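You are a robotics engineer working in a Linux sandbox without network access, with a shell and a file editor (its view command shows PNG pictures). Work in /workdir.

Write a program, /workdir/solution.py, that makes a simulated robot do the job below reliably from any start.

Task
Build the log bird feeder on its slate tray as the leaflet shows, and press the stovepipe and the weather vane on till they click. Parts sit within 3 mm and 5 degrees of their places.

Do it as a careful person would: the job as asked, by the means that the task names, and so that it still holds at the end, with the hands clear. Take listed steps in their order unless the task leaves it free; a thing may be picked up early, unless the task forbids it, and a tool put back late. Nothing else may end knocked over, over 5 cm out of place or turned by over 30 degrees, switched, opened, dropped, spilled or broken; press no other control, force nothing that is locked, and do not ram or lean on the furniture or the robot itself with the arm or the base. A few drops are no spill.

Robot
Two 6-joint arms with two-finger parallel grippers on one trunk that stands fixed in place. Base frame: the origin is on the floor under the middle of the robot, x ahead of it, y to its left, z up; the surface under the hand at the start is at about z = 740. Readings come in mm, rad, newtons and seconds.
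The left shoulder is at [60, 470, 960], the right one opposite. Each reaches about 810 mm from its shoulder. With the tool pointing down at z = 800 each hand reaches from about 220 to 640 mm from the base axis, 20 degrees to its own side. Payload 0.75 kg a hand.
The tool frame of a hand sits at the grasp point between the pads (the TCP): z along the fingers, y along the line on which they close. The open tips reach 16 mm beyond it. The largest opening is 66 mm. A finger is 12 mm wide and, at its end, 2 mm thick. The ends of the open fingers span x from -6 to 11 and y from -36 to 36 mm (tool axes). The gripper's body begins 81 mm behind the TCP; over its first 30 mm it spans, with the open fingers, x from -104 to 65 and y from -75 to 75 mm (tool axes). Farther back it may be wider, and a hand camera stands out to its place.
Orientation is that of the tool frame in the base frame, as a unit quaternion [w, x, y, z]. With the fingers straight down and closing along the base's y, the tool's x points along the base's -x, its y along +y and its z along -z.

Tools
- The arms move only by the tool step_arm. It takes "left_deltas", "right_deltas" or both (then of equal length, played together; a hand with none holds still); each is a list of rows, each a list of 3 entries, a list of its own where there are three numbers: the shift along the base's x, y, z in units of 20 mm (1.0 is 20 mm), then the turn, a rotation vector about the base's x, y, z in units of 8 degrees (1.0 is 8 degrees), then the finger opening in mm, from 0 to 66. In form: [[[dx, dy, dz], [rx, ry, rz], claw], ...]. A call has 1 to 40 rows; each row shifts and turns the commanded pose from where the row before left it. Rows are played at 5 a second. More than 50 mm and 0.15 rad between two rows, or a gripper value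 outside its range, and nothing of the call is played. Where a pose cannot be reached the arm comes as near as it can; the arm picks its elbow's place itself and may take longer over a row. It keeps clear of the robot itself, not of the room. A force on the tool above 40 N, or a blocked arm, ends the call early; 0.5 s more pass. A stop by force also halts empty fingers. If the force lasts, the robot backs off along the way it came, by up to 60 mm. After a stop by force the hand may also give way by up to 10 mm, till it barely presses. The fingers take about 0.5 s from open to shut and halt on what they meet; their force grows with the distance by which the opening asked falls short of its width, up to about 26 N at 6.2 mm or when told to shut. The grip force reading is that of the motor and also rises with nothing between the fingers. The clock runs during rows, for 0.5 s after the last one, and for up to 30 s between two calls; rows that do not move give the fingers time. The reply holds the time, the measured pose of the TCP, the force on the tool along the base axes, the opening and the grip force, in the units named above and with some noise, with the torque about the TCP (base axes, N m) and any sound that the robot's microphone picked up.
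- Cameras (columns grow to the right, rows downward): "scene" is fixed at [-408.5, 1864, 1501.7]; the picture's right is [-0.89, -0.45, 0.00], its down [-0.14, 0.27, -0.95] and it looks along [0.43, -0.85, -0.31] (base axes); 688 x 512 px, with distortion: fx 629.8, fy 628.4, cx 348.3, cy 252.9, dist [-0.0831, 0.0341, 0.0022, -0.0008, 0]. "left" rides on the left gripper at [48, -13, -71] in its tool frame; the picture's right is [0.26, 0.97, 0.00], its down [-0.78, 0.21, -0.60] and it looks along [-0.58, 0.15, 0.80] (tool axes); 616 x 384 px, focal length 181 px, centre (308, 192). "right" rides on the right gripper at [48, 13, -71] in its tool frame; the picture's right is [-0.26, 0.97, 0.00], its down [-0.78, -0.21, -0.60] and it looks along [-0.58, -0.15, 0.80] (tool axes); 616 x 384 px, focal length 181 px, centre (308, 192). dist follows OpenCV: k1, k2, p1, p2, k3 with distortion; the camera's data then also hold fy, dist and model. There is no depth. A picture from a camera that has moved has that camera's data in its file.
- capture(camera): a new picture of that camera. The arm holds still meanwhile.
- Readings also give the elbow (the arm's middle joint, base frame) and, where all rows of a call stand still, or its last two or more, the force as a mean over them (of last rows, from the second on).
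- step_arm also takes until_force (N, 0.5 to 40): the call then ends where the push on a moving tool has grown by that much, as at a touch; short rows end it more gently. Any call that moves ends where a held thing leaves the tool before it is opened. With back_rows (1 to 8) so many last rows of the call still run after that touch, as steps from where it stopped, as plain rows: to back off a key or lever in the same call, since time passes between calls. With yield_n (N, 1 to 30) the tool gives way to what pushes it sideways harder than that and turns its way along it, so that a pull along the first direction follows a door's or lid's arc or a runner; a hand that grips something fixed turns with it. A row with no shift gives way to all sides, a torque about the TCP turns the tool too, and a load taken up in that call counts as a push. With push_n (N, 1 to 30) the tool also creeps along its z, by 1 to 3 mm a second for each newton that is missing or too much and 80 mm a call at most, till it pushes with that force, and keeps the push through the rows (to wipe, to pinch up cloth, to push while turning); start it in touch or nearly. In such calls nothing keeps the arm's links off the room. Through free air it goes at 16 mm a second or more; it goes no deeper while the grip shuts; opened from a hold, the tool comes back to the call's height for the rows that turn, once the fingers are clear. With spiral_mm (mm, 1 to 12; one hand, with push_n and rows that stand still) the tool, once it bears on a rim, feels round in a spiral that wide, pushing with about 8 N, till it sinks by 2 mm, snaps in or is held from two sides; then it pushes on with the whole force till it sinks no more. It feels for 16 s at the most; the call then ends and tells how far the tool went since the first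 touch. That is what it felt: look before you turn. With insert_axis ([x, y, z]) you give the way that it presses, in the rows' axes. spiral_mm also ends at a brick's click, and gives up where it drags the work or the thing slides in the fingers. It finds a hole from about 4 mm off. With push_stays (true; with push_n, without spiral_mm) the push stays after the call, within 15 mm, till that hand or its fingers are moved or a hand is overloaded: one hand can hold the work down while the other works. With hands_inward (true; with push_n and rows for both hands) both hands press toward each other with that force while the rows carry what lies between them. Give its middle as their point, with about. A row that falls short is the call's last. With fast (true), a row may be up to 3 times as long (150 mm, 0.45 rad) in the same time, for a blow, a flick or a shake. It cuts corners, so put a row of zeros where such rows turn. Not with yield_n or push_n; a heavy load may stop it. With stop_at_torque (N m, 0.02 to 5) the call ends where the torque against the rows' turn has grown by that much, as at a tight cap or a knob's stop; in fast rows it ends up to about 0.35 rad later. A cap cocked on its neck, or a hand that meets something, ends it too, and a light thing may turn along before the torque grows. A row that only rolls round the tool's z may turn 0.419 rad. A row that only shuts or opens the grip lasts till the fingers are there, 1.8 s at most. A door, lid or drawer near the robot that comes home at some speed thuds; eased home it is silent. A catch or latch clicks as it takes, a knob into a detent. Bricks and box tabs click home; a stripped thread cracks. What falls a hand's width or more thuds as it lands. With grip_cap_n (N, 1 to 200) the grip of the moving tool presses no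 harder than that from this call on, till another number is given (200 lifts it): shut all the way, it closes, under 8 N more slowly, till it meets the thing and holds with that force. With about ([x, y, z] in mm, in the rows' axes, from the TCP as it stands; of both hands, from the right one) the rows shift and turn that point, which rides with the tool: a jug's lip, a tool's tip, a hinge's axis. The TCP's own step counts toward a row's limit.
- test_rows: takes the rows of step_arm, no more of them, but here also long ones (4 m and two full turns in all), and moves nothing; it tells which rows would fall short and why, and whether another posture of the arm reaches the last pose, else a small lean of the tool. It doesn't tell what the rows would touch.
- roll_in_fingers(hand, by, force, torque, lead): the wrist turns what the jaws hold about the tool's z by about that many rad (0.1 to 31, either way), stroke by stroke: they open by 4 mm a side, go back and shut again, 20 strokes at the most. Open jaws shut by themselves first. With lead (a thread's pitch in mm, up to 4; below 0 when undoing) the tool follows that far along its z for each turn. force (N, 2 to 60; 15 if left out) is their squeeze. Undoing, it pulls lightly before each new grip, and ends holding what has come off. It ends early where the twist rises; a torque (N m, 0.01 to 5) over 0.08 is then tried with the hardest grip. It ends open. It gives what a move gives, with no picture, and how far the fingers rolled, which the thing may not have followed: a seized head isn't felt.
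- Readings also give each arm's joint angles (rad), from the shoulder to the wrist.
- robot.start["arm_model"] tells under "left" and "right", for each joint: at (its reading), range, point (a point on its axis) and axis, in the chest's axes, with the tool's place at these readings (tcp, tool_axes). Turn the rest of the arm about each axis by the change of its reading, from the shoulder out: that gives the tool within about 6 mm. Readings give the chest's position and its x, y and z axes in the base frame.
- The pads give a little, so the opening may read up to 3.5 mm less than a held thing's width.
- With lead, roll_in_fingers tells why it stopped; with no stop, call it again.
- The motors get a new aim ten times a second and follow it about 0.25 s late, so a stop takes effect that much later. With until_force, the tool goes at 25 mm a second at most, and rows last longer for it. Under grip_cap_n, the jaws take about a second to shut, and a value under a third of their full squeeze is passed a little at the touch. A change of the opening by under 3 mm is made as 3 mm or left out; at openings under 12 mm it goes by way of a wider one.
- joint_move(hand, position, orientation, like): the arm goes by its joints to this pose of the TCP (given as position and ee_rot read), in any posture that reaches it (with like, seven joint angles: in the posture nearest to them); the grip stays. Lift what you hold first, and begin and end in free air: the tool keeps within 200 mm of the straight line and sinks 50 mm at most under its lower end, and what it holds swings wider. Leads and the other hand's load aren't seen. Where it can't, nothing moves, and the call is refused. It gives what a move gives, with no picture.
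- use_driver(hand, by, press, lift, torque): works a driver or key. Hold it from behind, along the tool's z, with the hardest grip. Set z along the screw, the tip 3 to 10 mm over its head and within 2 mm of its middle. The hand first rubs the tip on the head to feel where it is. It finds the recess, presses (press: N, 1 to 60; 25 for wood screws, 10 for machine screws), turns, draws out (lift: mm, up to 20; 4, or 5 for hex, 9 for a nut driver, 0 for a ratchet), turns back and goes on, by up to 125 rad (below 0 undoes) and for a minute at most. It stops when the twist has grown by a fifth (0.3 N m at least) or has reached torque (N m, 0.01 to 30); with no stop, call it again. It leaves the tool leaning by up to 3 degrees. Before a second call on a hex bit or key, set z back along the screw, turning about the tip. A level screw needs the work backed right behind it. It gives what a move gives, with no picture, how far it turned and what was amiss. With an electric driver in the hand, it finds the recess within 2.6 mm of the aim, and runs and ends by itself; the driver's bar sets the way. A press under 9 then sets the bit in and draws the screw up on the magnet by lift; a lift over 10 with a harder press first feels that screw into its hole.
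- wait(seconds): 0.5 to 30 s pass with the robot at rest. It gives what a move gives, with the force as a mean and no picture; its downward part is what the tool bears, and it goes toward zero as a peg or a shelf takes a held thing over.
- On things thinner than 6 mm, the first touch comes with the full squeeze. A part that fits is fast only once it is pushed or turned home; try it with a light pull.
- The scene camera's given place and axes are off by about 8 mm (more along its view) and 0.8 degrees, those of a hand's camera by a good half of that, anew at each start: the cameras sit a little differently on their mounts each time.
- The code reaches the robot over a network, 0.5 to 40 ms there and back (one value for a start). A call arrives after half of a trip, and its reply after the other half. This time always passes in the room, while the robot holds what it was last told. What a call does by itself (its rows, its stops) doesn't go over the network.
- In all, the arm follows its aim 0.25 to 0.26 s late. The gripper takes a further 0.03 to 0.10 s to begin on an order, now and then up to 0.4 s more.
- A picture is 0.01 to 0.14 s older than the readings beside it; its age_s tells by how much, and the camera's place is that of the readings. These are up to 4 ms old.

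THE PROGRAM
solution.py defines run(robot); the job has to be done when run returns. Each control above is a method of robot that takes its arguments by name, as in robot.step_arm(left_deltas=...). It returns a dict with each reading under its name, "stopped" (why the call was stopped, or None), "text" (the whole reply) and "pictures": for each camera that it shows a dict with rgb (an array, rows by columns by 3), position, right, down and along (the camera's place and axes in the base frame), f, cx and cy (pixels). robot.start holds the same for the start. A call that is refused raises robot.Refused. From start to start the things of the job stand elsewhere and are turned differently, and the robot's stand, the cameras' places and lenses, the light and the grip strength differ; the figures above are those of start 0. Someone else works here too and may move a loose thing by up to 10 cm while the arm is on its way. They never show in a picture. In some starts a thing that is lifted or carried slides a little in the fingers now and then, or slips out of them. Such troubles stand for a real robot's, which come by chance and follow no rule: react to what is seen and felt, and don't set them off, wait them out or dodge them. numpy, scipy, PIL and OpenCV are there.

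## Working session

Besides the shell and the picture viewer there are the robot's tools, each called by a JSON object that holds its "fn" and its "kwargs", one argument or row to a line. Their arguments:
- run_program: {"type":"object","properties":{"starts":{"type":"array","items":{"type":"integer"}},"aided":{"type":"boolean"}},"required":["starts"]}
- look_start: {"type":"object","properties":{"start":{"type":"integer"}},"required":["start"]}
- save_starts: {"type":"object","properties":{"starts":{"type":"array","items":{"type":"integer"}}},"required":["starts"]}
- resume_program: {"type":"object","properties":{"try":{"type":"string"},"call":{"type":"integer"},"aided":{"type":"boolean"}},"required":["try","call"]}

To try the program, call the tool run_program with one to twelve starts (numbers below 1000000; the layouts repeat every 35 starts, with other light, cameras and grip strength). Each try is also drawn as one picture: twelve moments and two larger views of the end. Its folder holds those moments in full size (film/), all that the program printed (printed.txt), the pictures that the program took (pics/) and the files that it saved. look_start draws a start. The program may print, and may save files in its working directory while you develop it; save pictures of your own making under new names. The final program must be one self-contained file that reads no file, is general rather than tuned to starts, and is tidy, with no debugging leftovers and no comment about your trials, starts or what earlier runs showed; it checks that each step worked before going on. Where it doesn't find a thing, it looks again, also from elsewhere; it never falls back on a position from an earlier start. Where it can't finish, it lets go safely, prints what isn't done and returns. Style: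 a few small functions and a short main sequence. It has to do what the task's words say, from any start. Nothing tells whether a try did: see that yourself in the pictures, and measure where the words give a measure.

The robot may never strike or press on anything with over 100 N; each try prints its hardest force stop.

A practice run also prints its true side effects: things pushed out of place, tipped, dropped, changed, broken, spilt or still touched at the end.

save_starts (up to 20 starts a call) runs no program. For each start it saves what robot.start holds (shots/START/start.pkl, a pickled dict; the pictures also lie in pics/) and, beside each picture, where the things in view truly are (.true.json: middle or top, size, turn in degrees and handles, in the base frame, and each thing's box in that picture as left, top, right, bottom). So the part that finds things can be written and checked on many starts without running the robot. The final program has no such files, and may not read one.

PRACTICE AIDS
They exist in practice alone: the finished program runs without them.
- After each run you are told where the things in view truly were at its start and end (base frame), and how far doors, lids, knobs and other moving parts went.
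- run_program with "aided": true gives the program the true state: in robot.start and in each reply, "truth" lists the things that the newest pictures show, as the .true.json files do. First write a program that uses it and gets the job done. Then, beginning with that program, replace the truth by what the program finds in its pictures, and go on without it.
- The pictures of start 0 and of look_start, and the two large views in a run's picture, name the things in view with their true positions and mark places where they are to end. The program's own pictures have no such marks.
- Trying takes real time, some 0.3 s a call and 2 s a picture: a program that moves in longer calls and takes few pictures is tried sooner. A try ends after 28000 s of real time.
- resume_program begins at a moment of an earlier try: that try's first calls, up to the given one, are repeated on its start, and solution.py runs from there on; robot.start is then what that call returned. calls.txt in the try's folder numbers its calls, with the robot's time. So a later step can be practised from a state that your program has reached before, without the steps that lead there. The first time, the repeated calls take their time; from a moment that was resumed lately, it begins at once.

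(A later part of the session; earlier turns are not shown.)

```bash
cd /workdir && cat dev/src/60_handle.py
```

```text
# ---------------------------------------------------------------- taking and setting down

def squarings(held):
    """The poses in the hand that the flat pads can turn a part to: a flat face, or else a round side, against them."""
    x, y, z = held[:3, :3].T
    faces = unit(np.array([x, y, z, y + z, y - z]))
    for normal in [*faces, *-faces, *(unit(Y - axis[1] * axis) for axis in (x, z) if abs(axis[1]) < 0.62)]:
        if normal[1] > 0.78:
            squared = pose(rotation=turn(unit(np.cross(normal, Y)) * np.arccos(min(normal[1], 1)))) @ held
            yield shifted(squared, -Y * squared[1, 3])


def locate_load(site, arm, view, guesses=()):
    """Measure how the part sits in the fingers; tells whether it was seen there."""
    loads = [arm.load.at(arm.tool @ frame) for frame in [*guesses, arm.load.frame]]
    if arm.load.name == 'perch':
        found, seen = snap(view, loads[:1], site.besides(), (4, 1, 1, 0.1, 1.5, 1), (12, 8, 4, 2, 2), loads[0].frame)
    else:
        hinge, fitting = arm.tool @ pose(TIPS - 4 * Z), (site.besides(), (3, 2, 3, 4, 6, 4), (12, 8, 4, 2, 2), arm.tool)
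        found, seen = snap(view, loads, *fitting)
        if found < 0.75:
            tilts = [seen.at(hinge @ pose(rotation=spin(Y, tilt)) @ inv(hinge) @ loads[0].frame) for tilt in (12, -12, 25, -25)]
            twists = [seen.at(seen.frame @ pose(rotation=spin(Z, twist))) for twist in (15, -15, 30, -30) * (seen.name == 'vane')]
            better, turned = snap(view, twists + tilts, *fitting)
            found, seen = max((found, seen), (better - 0.2, turned), key=merit)
    dbg('    load', found, misfit(inv(arm.tool) @ seen.frame @ inv(arm.load.frame), np.eye(4)))
    show('load %.2f' % found, view, [seen], site.besides())
    if arm.gap < EMPTY:
        raise Setback(f'the {seen.name} has slipped out')
    sure = found > (0.55 if 'log' in seen.name else 0.4)
    arm.load = seen.at(inv(arm.tool) @ (seen if sure else loads[0]).frame)
    return sure


def locate_loose(site, view, part):
    """A loose part as a close picture shows it, as (quality, thing); a perch on its cradles is placed by the tray."""
    place = inv(site.tray.frame) @ part.frame
    if part.name == 'perch' and norm(abs(place[:3, 3]) - STEPS[1][1][:3, 3]) < 8:
        found, seen = 1, part.at(site.sight(view, place[:3, 3], otherwise=site.tray.frame) @ place)
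    else:
        found, seen = snap_loose(view, part, site.besides(part), (20, 12, 8, 4, 2, 2), True)
    return found * agreement(view, seen, site.besides(part))[0], seen


def approach(site, part, arm, grasp, opening):
    """Have a close look at a part and bring the fingers to it; gives the part as seen."""
    site.go(arm, standoff(part.frame @ grasp), opening=opening)
    view = arm.look()
    site.refresh(view, part)
    quality, seen = locate_loose(site, view, part)
    dbg('    look %.2f' % quality, misfit(seen.frame, part.frame))
    show('pick %.2f' % quality, view, [seen], site.besides(part))
    needed = 0.6 if 'log' in part.name else 0.33 if part.name == 'perch' else 0.42
    if quality < needed or taken(seen.heart, site.besides(part), 0):
        site.refind(view, part)
        raise Setback(f'the {part.name} is not where it was')
    lowest, tool = moved(seen.frame, seen.shape.corners)[:, 2].min(), seen.frame @ grasp
    known = site.loose[site.loose.index(part)] = seen.at(raised(seen.frame, (TABLE - lowest) * (lowest < TABLE + 6)))
    if abs(misfit(seen.frame, part.frame)).max() > 12 or np.isinf(arm.strain(known.frame @ grasp)):
        raise Setback(f'the {part.name} has moved')
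    arm.glide(tool @ pose((0, 0, -25)), tool, step=8, rests=2)
    return known, seen


def take(site, part, arm, grasp):
    """Pinch a part and lift it."""
    width = 60 if 'gable' in part.name and abs(grasp[0, 1]) > 0.7 else WIDTH[part.name]
    site.tried.append((part.name, arm, grasp))
    known, seen = approach(site, part, arm, grasp, min(round(width + 12), 66))
    tool = seen.frame @ grasp
    arm.settle(tool, (1.5, 1.5, 1.5))
    if abs(tool[2, 1]) > 0.3:  # the lower finger is near the table, and closing makes room to go deeper
        arm.grip(round(width + 6))
        arm.settle(tool @ pose((0, 0, 3)), (2, 2, 1))
    arm.grip(0, grip_cap_n=200)
    dbg('    gap', arm.gap, misfit(arm.tool, tool))
    least = NOTCH if 'log' in part.name and abs(grasp[2, 1]) > 0.75 else width
    if not least - 4 < arm.gap < width + 8:
        raise Setback(f'the fingers missed the {part.name}')
    site.loose.remove(known)
    arm.load = seen.at(inv(arm.tool) @ seen.frame)
    arm.glide(raised(arm.tool, 40), step=10, rests=2)
    if not locate_load(site, arm, arm.look(), squarings(arm.load.frame)) and part.name != 'perch':
        arm.glide(tool, step=6, rests=2)
        let_go(site, arm)
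        raise Setback(f'the {part.name} was taken badly')


def drag(site, log, arm, stance, shift):
    """Press the shut fingertips into a log's notch and draw it along the table."""
    known, seen = approach(site, log, arm, stance, 0)
    arm.settle(seen.frame @ stance, (1.2, 1.2, 4))
    tool = raised(seen.frame @ stance, -19 if on_side(seen) else -14)
    site.loose.remove(known)
    site.lost.append(seen.at(shifted(seen.frame, shift / 2)))
    arm.glide(tool, shifted(tool, shift), step=4, rests=2)
    dbg('    dragged', shift, diff(arm.tool, shifted(tool, shift)))
    arm.glide(raised(arm.tool, 50), step=8)


def fetch(site, name):
    """Take a part of a kind; but first deal with a part that is misplaced or out of reach, or that lies in the way."""
    site.search({thing.name for thing in site.lost} | ({name} - {thing.name for thing in site.loose}))
    if not (parts := [thing for thing in site.loose if thing.name == name]):
        raise Failure(f'no {name} was found within reach')
    for thing in (thing for thing in site.loose if misplaced(site, thing)):
        if move := route_for(site, thing.name, thing).start([thing], direct=thing.name == name):
            return take(site, *move)
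        if 'log' in thing.name and not site.tray.holds(thing.heart, 8) and (pull := tow(site, thing)):
            return drag(site, thing, *pull)
    if move := route_for(site, name).start(parts):
        return take(site, *move)
    for thing in hindrances(site, parts):
        if move := route_for(site, thing.name).start([thing], direct=False):
            return take(site, *move)
    for log in parts * ('log' in name):
        if pull := tow(site, log):
            return drag(site, log, *pull)
    site.lose(parts[0])
    raise Setback(f'no {name} can be reached')


def let_go(site, arm, room=13):
    """Open the fingers and draw the hand up; the part counts as lost till it is seen again."""
    site.lost.append(arm.held)
    arm.load = None
    arm.grip(min(round(arm.gap + room), 66))
    arm.glide(raised(arm.tool, 20), raised(arm.tool @ pose((0, 0, -20)), 35), step=8, rests=2)


def set_down(site, arm, spot):
    """Put the held part on a free spot of the table, or as near over it as the hand gets."""
    site.go(arm, arm.bringing(raised(spot, 40)))
    locate_load(site, arm, arm.look())
    tool = arm.bringing(spot)
    tool = raised(tool, max(Relief(site.besides()).dip(tool, *hand_points(opening_for(arm.load.name))) - 2, -1))
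    arm.glide(raised(tool, 15), tool, step=5, rests=2)
    arm.settle(tool, (9, 9, 2))
    let_go(site, arm)
    part = site.lost.pop()
    site.loose.append(part.at(shifted(spot, (part.frame - spot)[:3, 3] * (1, 1, 0))))


# ---------------------------------------------------------------- building

def survey(site, arm, place, tray=None):
    """Measure the load and the tray in one picture; gives the tray's frame, which stays as given if it is hidden."""
    view = arm.look()
    if not locate_load(site, arm, view):
        raise Setback(f'the {arm.load.name} is not seen in the hand')
    if (tray := site.sight(view, place[:3, 3], [arm.held], tray, tray)) is None:
        site.refind_tray()
        raise Setback('the tray was not in its place')
    if np.isinf(arm.strain(arm.bringing(tray @ place))):
        raise Setback(f'the {arm.load.name} cannot reach its place as it is held')
    return tray


def thread(site, arm, tray, rim):
    """Circle with the held part on the pins' tips, wider and wider, till it sinks onto them; gives the tray's frame."""
    centre = np.array([0, 0, -8.0])
    arm.glide(*(arm.bringing(tray @ raised(rim, height)) for height in (7, -7)), step=3)
    for count in range(24):
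        if count % 6 == 0:
            tray = survey(site, arm, rim, tray)
        error = (arm.held.frame - tray @ rim)[:3, 3]
        dbg('      thread', count, centre, error)
        if error[2] < -4.5:
            return survey(site, arm, rim, tray) if count % 6 else tray
        if count > 5 and norm(error[:2]) > 11:
            break
        centre[:2] = (centre - (0.3 if count % 6 else 0.7) * error)[:2].clip(-6, 6)
        leads = [centre + (2 + count / 5) * spin(Z, 130 * count + angle) @ X for angle in (0, 45, 90)]
        arm.follow([arm.joints(arm.bringing(shifted(tray @ rim, lead))) for lead in leads])
    raise Setback(f'the {arm.load.name} did not go on')


def lower(arm, seat):
    """Take the held part down its pins; gives the height at which it stopped."""
    while (height := arm.held.frame[2, 3] - seat[2, 3]) > 2.5:
        arm.glide(arm.bringing(raised(seat, max(height - 25, -3))), step=5)
        dbg('      lower', diff(arm.held.frame, seat))
        if arm.held.frame[2, 3] - seat[2, 3] > height - 1:
            break
    return height


def holes(name):
    return np.outer((-1, 1), PINNED.get(name, 0) * X)


def check_pins(part, rim, depth):
    """Make sure that each hole of a part has sunk onto its pin by this much."""
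    error = moved(part.frame, holes(part.name)) - moved(rim, holes(part.name))
    dbg('    threaded', misfit(part.frame, rim))
    if norm(error[:, :2], axis=1).max() > 5 or error[:, 2].max() > -depth or norm(misfit(part.frame, rim)[3:5]) > 14:
        raise Setback(f'the {part.name} is not on its pins')


def insert(site, arm, route, place):
    """Bring the held part over its place and down into it."""
    aside = 120 * SIGN[arm.side] * (route.name == 'roof')
    site.go(arm, arm.bringing(site.tray.frame @ shifted(place, (0, aside, route.slide + HOVER))))
    tray = survey(site, arm, place)
    if route.name == 'perch':
        tool = arm.bringing(tray @ shifted(place, (-3.5, 0, 8)))
        arm.glide(raised(tool, 8), tool, step=4, rests=2)
        return arm.settle(tool, (1.2, 1.2, 3))
    rim = raised(place, route.slide)
    if aside:
        site.go(arm, arm.bringing(tray @ raised(rim, HOVER)))
    arm.glide(arm.bringing(tray @ raised(rim, 7)), step=5, rests=2)
    tray = thread(site, arm, survey(site, arm, place, tray), rim)
    check_pins(arm.held, tray @ rim, 2)
    points, margins = hand_points(opening_for(route.name))
    drop = np.clip(route.relief.dip(arm.bringing(site.tray.frame @ place), points, margins), 0, route.allowed + 3)
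    if route.name in PRESSED:
        rotation = spin(Z, heading(tray @ place) - heading(arm.held.frame)) @ arm.held.frame[:3, :3]
        return arm.glide(arm.bringing(pose(moved(tray, place[:3, 3] + (drop + 2) * Z), rotation)), step=2, rests=2)
    for _ in range(3):
        if lower(arm, tray @ raised(place, drop)) < 7:
            break
        tray = survey(site, arm, rim, tray)
        check_pins(arm.held, tray @ rim, 8)


def view_aslant(site, arm, swerve, leans=(35, 20)):
    """A slanting picture of the place that is due and the tray's frame in it, or None for both."""
    name, place, _ = site.due
    part = Thing(name, site.tray.frame @ place)
    stances = product((200, 240, 300), (0,), leans, np.multiply((1, 0.5), swerve * SIGN[arm.side]))
    with site.including(part):
        view = site.look_at(arm, part.frame[:3, 3], stances)
        return view, view and site.sight(view, place[:3, 3])


def measure(view, part, others):
    """A part as a picture shows it near its seat, as (quality, thing)."""
    return fit(view, [part], others, (1.5, 1.5, 3, 2, 3, 3), (12, 8, 4, 2, 2), part.frame)


def seated(seen, part):
    """Whether a part is seen in its seat; one that is yet to be pressed may be some way from it."""
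    limits = (5, 5, 5, 5, 5, 12) if part.name in PRESSED else (2.5, 2.5, 3, 3, 2.5, 2.5)
    return np.all(abs(misfit(seen.frame, part.frame)) < limits)


def judge(view, part, others, slide):
    """What suits a picture best, as (quality, thing): a part in its seat, hanging above it, or with one end beside its pin."""
    quality, seen = measure(view, part, others)
    dbg('    inspect', quality, misfit(seen.frame, part.frame))
    if quality > (0.25 if part.name in PRESSED else 0.9) and seated(seen, part):
        return quality, seen
    frames = [raised(part.frame, height) for height in np.arange(4, slide + 4, 8)]
    frames += [part.frame @ pose(hole + 4 * Z, spin(Z, yaw)) @ pose(-hole) for hole, yaw in product(holes(part.name), (12, -12))]
    rival, stuck = fit(view, [part.at(frame) for frame in frames], others, (2, 2, 5, 7, 7, 3), (12, 8, 4, 2, 2))
    dbg('    rival', rival, misfit(stuck.frame, part.frame))
    return (rival, stuck) if rival > quality + 0.06 else (quality, seen)


def inspect(site):
    """Whether the part that is due sits in its place, seen if need be from two sides; one that is stuck there is loose."""
    name, place, slide = site.due
    arm, needed, stuck = min(site.arms, key=lambda arm: arm.parked), 0.25 if name in PRESSED else 0.55, []
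    for swerve in (0, 35):
        view, tray = view_aslant(site, arm, swerve)
        if tray is None:
            site.refind_tray()
            continue
        part, others = Thing(name, tray @ place), site.feeder(tray) + site.loose
        quality, seen = judge(view, part, others, slide)
        show('inspect %.2f' % quality, view, [seen], others)
        if seated(seen, part) and quality > max([needed, *map(merit, stuck)]):
            return True
        if not seated(seen, part) and misfit(seen.frame, part.frame)[2] > -4:
            dbg('    hanging', quality, misfit(seen.frame, part.frame))
            stuck.append((quality * site.credit(seen), seen))
    site.loose += [seen for quality, seen in sorted(stuck, key=merit)[-1:] if quality > needed]
    return False


def stance_costs(site, part, tools):
    """For each arm, the effort of bringing its fingertips down to each of these poses at a part."""
    relief = Relief(site.besides(part))
    return np.array([effort(arm, relief, opening_for(part.name), tools, raised(tools, 35)) + tools[:, 2, 2] for arm in site.arms])


def perch_heights(site, swerve, leans):
    """How far above its seat the white top of the perch that is due seems to be, towards either end; from a new picture."""
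    place, heights, result = site.due[1], np.arange(-12, 16, 0.25), np.full(2, np.nan)
    view, tray = view_aslant(site, site.arms[int(place[1, 3] < 0)], swerve, leans)
    for index, end in enumerate((-1, 1) * (tray is not None)):
        across = unit(np.cross(X, moved(inv(tray @ place), view.camera[:3, 3]))) * np.sign(place[1, 3])
        points = np.arange(22, 43, 2)[:, None, None] * end * X + (6 + 0.72 * heights[:, None]) * across
        profile = np.median((view.colours(view.pixels(moved(tray @ place, points))) / view.white).min(axis=-1), axis=0)
        edge = 6 + np.argmax(profile[:-12] - profile[12:])
        result[index] = heights[edge] if profile[edge - 6] > 1.35 * profile[edge + 6] else np.nan
    dbg('    perch', leans[0], result, view and moved(inv(site.tray.frame @ place), view.camera[:3, 3]))
    show('perch', view, [Thing('perch', (site.tray.frame if tray is None else tray) @ place)], site.besides())
    return result


def nudge(site, place, end):
    """Push an end of the perch off the cradle's wall with the shut fingertips, so that it drops in."""
    part = Thing('perch', site.tray.frame @ place)
    stances = np.array([pinch((82 * end, place[1, 3], 30.5), yaw, roll, pitch, 0)
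                        for yaw, roll, pitch in product((0, 180), (0, 15, -15, 30, -30), PITCHES[:9])])
    costs = stance_costs(site, part, site.tray.frame @ stances) + [[0.3 * arm.parked] for arm in site.arms]
    if np.isfinite(costs.min()):
        side, index = np.unravel_index(costs.argmin(), costs.shape)
        arm, stance = site.arms[side], stances[index]
        site.go(arm, site.tray.frame @ raised(stance, 30), opening=24)
        tray = site.sight(arm.look(), stance[:3, 3], [part], otherwise=site.tray.frame)
        arm.glide(tray @ stance, step=6, rests=2, opening=0)
        arm.settle(tray @ stance, (4, 2, 1.5))
        arm.glide(tray @ shifted(stance, -22 * end * X), step=3, rests=2)
        dbg('    nudged', end, arm.side, diff(arm.tool, tray @ shifted(stance, -22 * end * X)))
        arm.glide(tray @ shifted(stance, (-16 * end, 0, 12)), tray @ shifted(stance, (-16 * end, 0, 45)), step=8)


def seat_perch(site, place, end):
    """Work the perch into both cradles; end is the one known to lie on a wall, or 0 to have a look first."""
    for swerve in (-35, -50) if end else (-35, -50, -42):
        with suppress(Setback):
            if end:
                nudge(site, place, end)
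        heights = perch_heights(site, swerve, (35, 20))
        lies_level = -1.5 < heights.min() and heights.max() < 4 and np.ptp(heights) < 2.5
        if lies_level and not np.any(perch_heights(site, swerve, (0, 8)) < -3):  # one on the outer wall shows only from above
            return
        end = np.sign(heights[1] - heights[0]) if np.ptp(heights) > 1.5 else -end or -1
    wedged = heights.min() > 3 and np.ptp(heights) < 2.5  # it then stands on edge
    site.loose.append(Thing('perch', site.tray.frame @ place @ pose(2 * Z, spin(X, -45 * np.sign(place[1, 3]) * wedged))))
    raise Setback('the perch does not lie in its cradles')


def straighten(arm, tool):
    """Turn the vane on its pin by pinching the fish between the flat pads."""
    arm.glide(raised(tool, 15), step=5, rests=2)
    arm.settle(raised(tool, 15), (0.8, 0.8, 3))
    arm.grip(0, grip_cap_n=200)
    arm.grip(20)


def twist(site, view, vane, tray):
    """By how many degrees a picture shows the vane turned from its place; not a number if it is hidden."""
    quality, seen = measure(view, vane, site.feeder(tray))
    dbg('    vane', quality, misfit(seen.frame, vane.frame))
    show('vane %.2f' % quality, view, [seen], site.feeder(tray))
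    return abs(misfit(seen.frame, vane.frame)[5]) if quality > 0.4 else np.nan


def press(site, arm, part, stance, allowed):
    """Press the pipe or the vane straight down with the fingertips, harder and harder, till it clicks or turns too far."""
    place, tray = inv(site.tray.frame) @ part.frame, site.tray.frame
    site.go(arm, raised(part.frame @ stance, 35), opening=20)
    for height in (16, 6):
        view = arm.look()
        if (tray := site.sight(view, place[:3, 3], [], tray, tray if height < 10 else None)) is None:
            raise Setback('the feeder is not in its place')
        if part.name == 'vane' and not twist(site, view, part.at(tray @ place), tray) < 2:
            straighten(arm, tray @ place @ stance)
        arm.glide(raised(tray @ place @ stance, height), step=5, rests=2)
    tool, lead = tray @ place @ stance, np.zeros(2)
    arm.grip(9)
    arm.settle(raised(tool, 4), (1, 1, 4))
    for force in (1.5, 3, *range(5, 30, 3)):
        if part.name == 'vane' and force > 3 and twist(site, arm.look(), part.at(tray @ place), tray) > allowed:
            break
        error = (tool - arm.tool)[:3, 3]
        lead += 0.5 * (error[:2] - error[:2].clip(-0.8, 0.8))
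        arm.push(shifted(tool, (*lead, -error[2])), force)
        dbg('    push', force, diff(arm.tool, tool), np.array(arm.reply[arm.side + '_mean force']), arm.gap)
        if arm.clicked or arm.tool[2, 3] < tool[2, 3] - 9:
            break


def press_home(site, name, place):
    """Press the pipe or the vane till it clicks, from another side each time."""
    tried = np.zeros((len(site.arms), len(stances := pressings(name))))
    for allowed in (3, 3, 3.5, 3.5, np.inf, np.inf, np.inf):
        part = Thing(name, site.tray.frame @ place)
        costs = stance_costs(site, part, part.frame @ stances)
        if any(arm.clicked for arm in site.arms) or np.isinf(costs.min()):
            break
        side, stance = np.unravel_index((costs + tried).argmin(), costs.shape)
        arm, tried[side] = site.arms[side], tried[side] + 0.5 * (stances[:, :3, 2] @ stances[stance, :3, 2] > 0.95)
        dbg('  press', arm.side, costs[side, stance], stances[stance, :3, 2])
        with suppress(Setback), site.including(part):
            press(site, arm, part, stances[stance], allowed)
        with suppress(Setback):
            arm.glide(raised(arm.tool, 3), rests=2)
            arm.glide(raised(arm.tool, 40), step=6, opening=16)
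        if not arm.clicked and not inspect(site):
            raise Setback(f'the {name} is off its pin')
    if not any(arm.clicked for arm in site.arms):
        raise Failure(f'the {name} did not click')


def secure(site):
    """Finish off the part that has been put in its place, and count it as built."""
    name, place, _ = site.due
    if name == 'perch':
        seat_perch(site, place, end=-1)
    elif name in PRESSED:
        press_home(site, name, place)
    site.tick_off()


def deliver(site, arm, may_insert):
    """Put the held part in its place, or else on the table for a better grasp; tells whether it went in its place."""
    route = route_for(site, arm.load.name)
    due = route.name == site.due[0]
    if not (due and may_insert) or (place := route.place(arm)) is None:
        if (spot := route.spot(arm, apart=not due)) is None:
            raise Failure(f'there is nowhere to put the {route.name}')
        dbg('  stage', spot[:3, 3], heading(spot))
        set_down(site, arm, spot)
        return False
    for hand in site.arms:
        hand.clicked = False
    try:
        insert(site, arm, route, place)
    except Setback:
        if not arm.clicked:
            raise
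    let_go(site, arm, 32 if route.name in PRESSED else 13)  # the pipe's cap and the fish overhang the fingers
    return True


def recover(site):
    """After a setback, get the hands free and empty."""
    for arm in (arm for arm in site.arms if not arm.parked):
        if arm.load and arm.gap < EMPTY:
            site.lost.append(arm.held)
            arm.load = None
        with suppress(Setback):
            if not arm.load:
                arm.grip(max(arm.opening, min(arm.gap + 12, 66), 30))
        with suppress(Setback):
            arm.glide(raised(arm.tool @ pose((0, 0, -10 * (not arm.load))), 25), step=8)


def install(site):
    """Fetch the part that is due and build it in; what is done next always follows from what is known by then."""
    name, deliveries, site.tried = site.due[0], 0, []
    for site.attempt in range(40):
        try:
            if arm := next((arm for arm in site.arms if arm.load), None):
                deliveries += 1
                if deliver(site, arm, deliveries <= 2) and name not in PINNED:
                    return secure(site)
            elif site.attempt and site.missing()[name] and inspect(site):
                return secure(site)
            else:
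                deliveries = 0
                fetch(site, name)
        except Setback as setback:
            dbg('  SETBACK', setback)
            recover(site)
    raise Failure(f'the {name} would not go into its place')
```

```bash
cd /workdir && ls runs/065_start7151 && ls runs/065_start7151/film && cat runs/065_start7151/pics/119_right.json && cat dev/t_res.py && cat dev/mkstate.py | head -60 && cat dev/build.py
```

```text
calls.txt
film
film.png
pics
printed.txt
rebuilt.pkl
solution.py
00_0s.png
01_45s.png
02_91s.png
03_116s.png
04_191s.png
05_273s.png
06_385s.png
07_538s.png
08_744s.png
09_880s.png
10_1035s.png
11_1193s.png
{"position": [601.2, -107.7, 881.2], "right": [0.9259, -0.1325, 0.3537], "down": [-0.193, -0.9709, 0.1417], "along": [0.3246, -0.1995, -0.9246], "f": 181.0, "cx": 308.0, "cy": 192.0, "age_s": 0.134}from mkstate import *
def stage(run,k,keep):
    site=rebuild(run)
    for _ in range(k): site.tick_off()
    site.loose=[t for t in site.loose if t.name not in('perch','long log','short log')]+keep
    return site
def lying(name,x,y,yaw,roll=0): return Thing(name,pose((x,y,0),spin(Z,yaw))@resting(name,spin(X,roll)))
def takecost(site,part,things):
    held,costs=grasps(part.name);tools=part.frame@held
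    return [(effort(a,Relief(things),opening_for(part.name),tools,standoff(tools))+costs).min() for a in site.arms]
if __name__=='__main__':
    site=stage('057_start7141',0,[]);v=view_of(site.arms[0],picture('057_start7141',343)[1],36)
    lf=[t for t in site.loose if t.name=='leaflet'][0];print(moved(lf.frame,lf.shape.corners[-8:]).round())
    for q,t in find([v],'long log',site.besides(),centre=np.array([720,270,752]),reach=130,tumbled=True): print(q,t.heart,heading(t.frame))
    log=lying('long log',785,259,81);site=stage('057_start7141',11,[log,lying('short log',613,266,102),lying('short log',633,52,63)])
    print('take',takecost(site,log,site.besides(log)),'tow',tow(site,log))
    relief=Relief(site.besides(log));print('free',relief.free(log.frame[None],log.name))
    leans = np.array([pinch((0, 0, 0), *angles, 0) for angles in product(range(0, 360, 5), range(-45, 46, 6), range(-52, 53, 4))])
    for end in (1,-1):
        notch=log.heart+45*end*spin(Z,81)@X+9*Z;tools=shifted(leans,notch);a=site.arms[0]
        st=a.strain(tools);print(end,norm((notch-shoulder('left'))[:2]),np.isfinite(st).sum(),np.isfinite(effort(a,relief,0,tools,standoff(tools))).sum())
    for k in (0,6,10,13):
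        log=lying('short log',626,59,93);site=stage('057_start7137',k,[log]);print(k,takecost(site,log,site.built+[t for t in site.loose if t.name=='leaflet']),misplaced(site,log))
    lf=[t for t in site.loose if t.name=='leaflet'][0];print(moved(lf.frame,lf.shape.corners[-8:]).round())
"""rebuild the calibration of a finished run from its pictures"""
import sys; sys.path.insert(0,'/workdir/dev')
import dev, json
from dev import *
G=vars(dev);G['dbg']=lambda *a:None
def picture(run,n):
    f=glob.glob(f'/workdir/runs/{run}/pics/{n:03d}_[lr]*.png')[0];j=json.load(open(f[:-4]+'.json'))
    p={k:np.array(v) if isinstance(v,list) else v for k,v in j.items()};p['rgb']=cv2.imread(f)[...,::-1].copy();return ('left' if 'left' in os.path.basename(f) else 'right'),p
def numbers(run): return sorted({int(os.path.basename(f).split('_')[0]) for f in glob.glob(f'/workdir/runs/{run}/pics/*_[lr]*.png')})
def view_of(arm,p,gap=66):
    arm.picture=p;arm.read=inverse(arm.side,camera_pose(p)@inv(nominal_mount(arm.side)))
    return View(p,arm.tool@arm.mount,arm.white,[(Shape(finger_solids(gap,0,1)+finger_solids(gap,1,5)),inv(arm.mount))])
def rebuild(run):
    path=f'/workdir/runs/{run}/rebuilt.pkl'
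    if not os.path.exists(path):
        arms={}
        for side in SIGN:
            f=f'/workdir/runs/{run}/pics/000_{side}';p={k:np.array(v) if isinstance(v,list) else v for k,v in json.load(open(f+'.json')).items()};p['rgb']=cv2.imread(f+'.png')[...,::-1].copy()
            A=Arm.__new__(Arm);A.side=side;A.picture=p;A.offsets=np.zeros(6);A.mount=nominal_mount(side);A.white=table_colour(p);A.gap=66;A.opening=66.;A.load=None;A.parked=False;A.astray=True;A.slack=np.zeros(6);arms[side]=A
        mounts={A:[find_mount(A)] for A in arms.values()};sightings=[];tray=None
        for n in numbers(run)[1:15]:
            side,p=picture(run,n);A=arms[side];v=view_of(A,p);mounts[A].append(find_mount(A));seen=spot_tray(v,[] if tray is None else [tray])
            if seen is not None: sightings.append((A,A.read,inv(v.camera)@seen));tray=fit_arms(sightings,mounts,seen if tray is None else tray)
        site=Site(list(arms.values()),tray);V=[]
        for n in numbers(run)[15:29]:
            side,p=picture(run,n);V.append(view_of(arms[side],p))
        site.rounds=lambda:iter([(V,0.47)]);site.search(KIT,tumbled=False)
        pickle.dump(dict(arms=[{k:v for k,v in vars(A).items() if k!='picture'} for A in site.arms],tray=tray,loose=[(t.name,t.frame) for t in site.loose]),open(path,'wb'))
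    D=pickle.load(open(path,'rb'));arms=[]
    for d in D['arms']: A=Arm.__new__(Arm);vars(A).update(d);arms.append(A)
    site=Site(arms,D['tray']);site.loose=[Thing(*t) for t in D['loose']];return site
if __name__=='__main__':
    s=rebuild(sys.argv[1]);print(s.tray.frame[:3,3],heading(s.tray.frame),[np.degrees(a.offsets) for a in s.arms])
    for t in s.loose: print(t.name,t.heart.round(),round(heading(t.frame)))
"""python dev/build.py final | dev [state] [upto]"""
import sys,glob,re
if sys.argv[1]=='final':
    parts=[open(f).read().strip('\n') for f in sorted(glob.glob('/workdir/dev/src/*.py'))]
    s='\n\n\n'.join(parts)+'\n'
    s=''.join(l for l in s.splitlines(True) if not re.match(r'\s*(dbg|show)\(',l))
    assert 'dbg' not in s and 'show(' not in s
    compile(s,'solution.py','exec')
    open('/workdir/solution.py','w').write(s);print(len(s.splitlines()),'lines; longest',max(map(len,s.splitlines())))
else:
    import shutil,os,time
    snap='/workdir/dev/snap/%d'%time.time();os.makedirs(snap)
    shutil.copytree('/workdir/dev/src',snap+'/src');open(snap+'/dev.py','w').write(open('/workdir/dev/dev.py').read().replace('/workdir/dev/src',snap+'/src'))
    shutil.copy('/workdir/dev/hooks.py',snap)
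    state=sys.argv[2] if len(sys.argv)>2 and sys.argv[2]!='-' else None
    upto=int(sys.argv[3]) if len(sys.argv)>3 else 19
    open('/workdir/solution.py','w').write(f"import sys\nsys.path.insert(0,{snap!r})\nfrom dev import *\ndef run(robot):\n    dev_run(robot,{state!r},{upto},{sys.argv[4] if len(sys.argv)>4 else None!r})\n")
```

```bash
cd /workdir && ls dev/src && wc -l dev/src/* && cat dev/src/1*_*.py | head -230
```

```text
00_head.py
10_geometry.py
15_parts.py
20_vision.py
25_search.py
30_arm.py
40_setup.py
45_site.py
50_plan.py
60_handle.py
70_main.py
    38 dev/src/00_head.py
   136 dev/src/10_geometry.py
   101 dev/src/15_parts.py
   161 dev/src/20_vision.py
   213 dev/src/25_search.py
   272 dev/src/30_arm.py
    86 dev/src/40_setup.py
   152 dev/src/45_site.py
   252 dev/src/50_plan.py
   461 dev/src/60_handle.py
    62 dev/src/70_main.py
  1934 total
# ---------------------------------------------------------------- poses

X, Y, Z = np.eye(3)
DOWNWARD = np.diag([-1.0, 1.0, -1.0])


def pose(position=(0, 0, 0), rotation=np.eye(3)):
    result = np.eye(4)
    result[:3, :3], result[:3, 3] = rotation, position
    return result


def turn(vector):
    """The rotation matrix of a rotation vector."""
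    return cv2.Rodrigues(np.array(vector, float))[0]


def spin(axis, degrees):
    return turn(axis * np.radians(degrees))


def turn_vector(rotation):
    return Rotation.from_matrix(rotation).as_rotvec()


def shifted(frame, offset):
    return pose(offset) @ frame


def raised(frame, height):
    return shifted(frame, (0, 0, height))


def moved(frame, points):
    return points @ frame[:3, :3].T + frame[:3, 3]


def unit(vectors):
    return vectors / (norm(vectors, axis=-1, keepdims=True) + 1e-12)


def between(start, end, step):
    """Poses on the straight way from start to end, about step millimetres apart; a radian counts as 150."""
    shift, twist = end[:3, 3] - start[:3, 3], turn_vector(end[:3, :3] @ start[:3, :3].T)
    shares = np.linspace(0, 1, int(max(norm(shift), 150 * norm(twist)) / step) + 2)[1:]
    return np.array([pose(start[:3, 3] + share * shift, turn(share * twist) @ start[:3, :3]) for share in shares])


def misfit(frame, place):
    """How a frame lies off its place, along and about the place's axes, in millimetres and degrees."""
    relative = inv(place) @ frame
    return np.concatenate([relative[:3, 3], np.degrees(turn_vector(relative[:3, :3]))])


def heading(frame):
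    """The direction of a frame's x axis on the table, in degrees."""
    return np.degrees(np.arctan2(frame[1, 0], frame[0, 0]))


# ---------------------------------------------------------------- shapes

class Shape:
    """A rigid thing made of convex solids, each given as (material, corner points)."""

    def __init__(self, solids):
        self.materials = np.array([MATERIAL[name] for name, _ in solids])
        self.corners = np.vstack([points for _, points in solids])
        self.middles = np.array([np.mean(points, axis=0) for _, points in solids])
        planes, ends, sides, owners, first = [], [], [], [], 0
        for index, (_, points) in enumerate(solids):
            hull = ConvexHull(points)
            planes.append(np.unique(hull.equations.round(5) + 0.0, axis=0))
            normals = hull.equations[:, :3]
            for face, corner in np.argwhere(hull.neighbors > np.arange(len(normals))[:, None]):
                pair = normals[[face, hull.neighbors[face, corner]]]
                if pair[0] @ pair[1] < 0.9999:
                    ends.append(first + np.delete(hull.simplices[face], corner))
                    sides.append(pair)
                    owners.append(index)
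            first += len(points)
        self.ends, self.sides, self.owners = np.array(ends), np.array(sides), np.array(owners)
        self.planes = np.vstack(planes).astype(np.float32)
        self.starts = np.cumsum([0] + [len(group) for group in planes[:-1]])
        self.low, self.high = self.corners.min(axis=0), self.corners.max(axis=0)
        self.filling = np.vstack([lattice(*zip(points.min(axis=0), points.max(axis=0)), 25) for _, points in solids])

    def hit(self, eye, rays):
        """How far along each ray from the eye the shape is met, and the material there."""
        depth, material = np.full(len(rays), np.inf), np.zeros(len(rays), int)
        with np.errstate(all='ignore'):
            slabs = (np.array([self.low, self.high]) - eye)[:, None] / rays
            near = slabs.min(axis=0).max(axis=1) <= slabs.max(axis=0).min(axis=1)
            if near.any():
                slope = rays[near].astype(np.float32) @ self.planes[:, :3].T
                reach = -(self.planes @ np.append(eye, 1).astype(np.float32)) / slope
                enter = np.maximum.reduceat(np.where(slope < 0, reach, -np.inf), self.starts, axis=1)
                leave = np.minimum.reduceat(np.where(slope >= 0, reach, np.inf), self.starts, axis=1)
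                enter[(enter > leave) | (enter < 0)] = np.inf
                depth[near], material[near] = enter.min(axis=1), self.materials[enter.argmin(axis=1)]
        return depth, material * np.isfinite(depth)


def box(x, y, z):
    return np.array([(a, b, c) for a in x for b in y for c in z], float)


def lattice(x, y, z, step):
    """Points about step apart that fill a box."""
    return box(*(np.linspace(low, high, int((high - low) / step + 1.7)) for low, high in (x, y, z)))


def both(half):
    return -half, half


def lathe(profile, x=0.0, y=0.0, sides=16):
    """The points of a solid of revolution about an upright axis, from (z, radius) pairs."""
    angles = np.arange(sides) * 2 * np.pi / sides
    return np.array([(x + r * np.cos(a), y + r * np.sin(a), z) for z, r in profile for a in angles])


def rod(profile, squareness, sides=24):
    """The points of a rod along x with a rounded square section, from (x, half width) pairs."""
    angles = np.arange(sides) * 2 * np.pi / sides
    ring = np.column_stack([np.cos(angles), np.sin(angles)])
    ring /= norm(ring, squareness, axis=1, keepdims=True)
    return np.array([(x, *(half * point)) for x, half in profile for point in ring])


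def plate(outline, thickness):
    """The points of a flat plate in the x-z plane."""
    return np.array([(x, y, z) for x, z in outline for y in both(thickness / 2)], float)


def disc(x, z, radius):
    return 'hole', lathe([(z - 0.05, radius), (z + 0.05, radius)], x)
# ---------------------------------------------------------------- the parts, as measured

def log_solids(wood, hole):
    """A notched log along x with a hole on either side of its middle."""
    core = rod([(-hole - 14, 11.8), (hole + 14, 11.8)], 2.7)
    core[:, 2] = np.where(abs(core[:, 2]) > 5.5, np.sign(core[:, 2]) * 6, core[:, 2])
    solids = [(wood, core), (wood, rod([(14 - hole, 11.8), (hole - 14, 11.8)], 2.7))]
    for end in (1, -1):
        solids.append((wood, rod([(end * (hole + x), r) for x, r in [(14, 11.8), (21, 11.8), (22, 10.8)]], 2.7)))
        solids.append(('grain', rod([(end * (hole + x), 10.5) for x in (22, 22.05)], 2.7)))
        solids += [disc(end * hole, z, 3.4) for z in both(6)]
    return solids


def gable_solids(paint, pin):
    face = [(-30, 8), (30, 8), (30, 38.5), (7, 53), (-7, 53), (-30, 38.5)]
    spike = lathe([(53, pin), (85.5, pin), (87, pin - 1)])
    return log_solids('pine', 45) + [(paint, plate(face, 11.8)), ('brass', spike)]


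def roof_solids():
    """The origin is on top of the ridge beam, and x runs from the small hole to the large one."""
    slope = [(12, -20.6), (73, -61.7), (69.5, -66), (12, -26.6)]
    solids = [('pine', box(both(66), both(12), (-22, 0))), disc(-35, 0, 4.3), disc(35, 0, 6.25)]
    return solids + [('green', np.array([(x, side * y, z) for x in both(66) for y, z in slope])) for side in (1, -1)]


def vane_solids():
    """The origin is at the mouth of the socket, and x points to the fish's head."""
    body = [(19.3, 37.2), (11.6, 43), (-0.3, 44.7), (-12.8, 37.2), (-0.8, 29.6), (12.1, 31.4)]
    tail = [(-12.3, 37.2), (-20.6, 43.4), (-20.6, 29.6)]
    solids = lathe([(0, 8), (17.7, 8)]), lathe([(17.7, 1.9), (30.6, 1.9)], sides=8), plate(body, 1.6), plate(tail, 1.6)
    return [('copper', points) for points in solids]


def pipe_solids():
    profiles = [(0, 9), (30.5, 9)], [(30.5, 6), (33.4, 6)], [(33.4, 13), (34, 13), (42.5, 0.5)]
    return [('iron', lathe(profile)) for profile in profiles]


def tray_solids():
    """The origin is on top of the slate, and x points away from the red rail."""
    solids = [('slate', box(both(72), both(105), (-0.5, 0))), ('black', box(both(72), both(105), (-11.5, -0.5))),
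              ('black', box(both(30), both(60), (-14, -11.5))),
              ('red', box((-72, -64), both(80), (0, 8))), ('pine', box((66, 72), both(80), (0, 8)))]
    cradle = [box((48, 64), (82, 104), (0, 16)), box((59, 64), (82, 104), (16, 24.5)),
              box((48, 59), (82, 86), (16, 24.5)), box((48, 59), (100, 104), (16, 24.5))]
    for x, y in [(1, 1), (1, -1), (-1, 1), (-1, -1)]:
        solids.append(('brass', lathe([(0, 2.5), (91.5, 2.5), (93.3, 1)], 35 * x, 45 * y)))
        solids += [('pine', block * (x, y, 1)) for block in cradle]
    return solids


def leaflet_solids():
    """The leaning card, known by its picture of the feeder from above; the origin is on its bottom edge."""
    printed = [('green', 0.6, (7, 36), (15, 77)), ('green', 0.6, (-36, -7), (15, 77)), ('pine', 0.6, (-7, 7), (15, 77)),
               ('ink', 0.3, both(51), (11, 81)), ('table', 0.0, (-91, 329), (0, 297))]
    return [(colour, box((-raised, 1), across, up) @ spin(Y, 30).T) for colour, raised, across, up in printed]


SHAPES = {name: Shape(solids) for name, solids in {
    'tray': tray_solids(),
    'leaflet': leaflet_solids(),
    'perch': [('birch', rod([(-58, 5.3), (-57.3, 6), (57.3, 6), (58, 5.3)], 2, 16))],
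    'long log': log_solids('pine', 45),
    'short log': log_solids('walnut', 35),
    'red gable': gable_solids('red', 3),
    'green gable': gable_solids('green', 5),
    'roof': roof_solids(),
    'vane': vane_solids(),
    'pipe': pipe_solids(),
}.items()}

KIT = Counter({'leaflet': 1, 'roof': 1, 'red gable': 1, 'green gable': 1, 'long log': 6, 'short log': 6, 'perch': 2,
               'pipe': 1, 'vane': 1})
REVERSIBLE = 'perch', 'long log', 'short log', 'red gable', 'green gable'
PINNED = {'long log': 45, 'short log': 35, 'red gable': 45, 'green gable': 45, 'roof': 35}  # from the middle to each hole
PRESSED = 'pipe', 'vane'
RESTS = {name: [np.eye(3)] for name in SHAPES}
RESTS['pipe'] = [spin(Y, 83)]
RESTS['red gable'] = RESTS['green gable'] = [np.eye(3), spin(X, 95.3)]
RESTS['vane'] += [spin(X, 90) @ spin(Z, roll) for roll in (0, 180, -16, 16, 164, 196)]


def leaflet_steps():
    """The parts in the leaflet's order, each with its place on the tray and how far it slides down into it."""
    for y in both(93):
        yield 'perch', pose((0, y, 22)), 8.5
    for z in (12, 36, 60):
        for x in both(-35):
            yield 'long log', pose((x, 0, z), spin(Z, 90)), 99.3 - z
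        for y in both(45):
            yield 'short log', pose((0, y, z + 12)), 87.3 - z
    yield 'green gable', pose((35, 0, 84), spin(Z, 90)), 15.3
```

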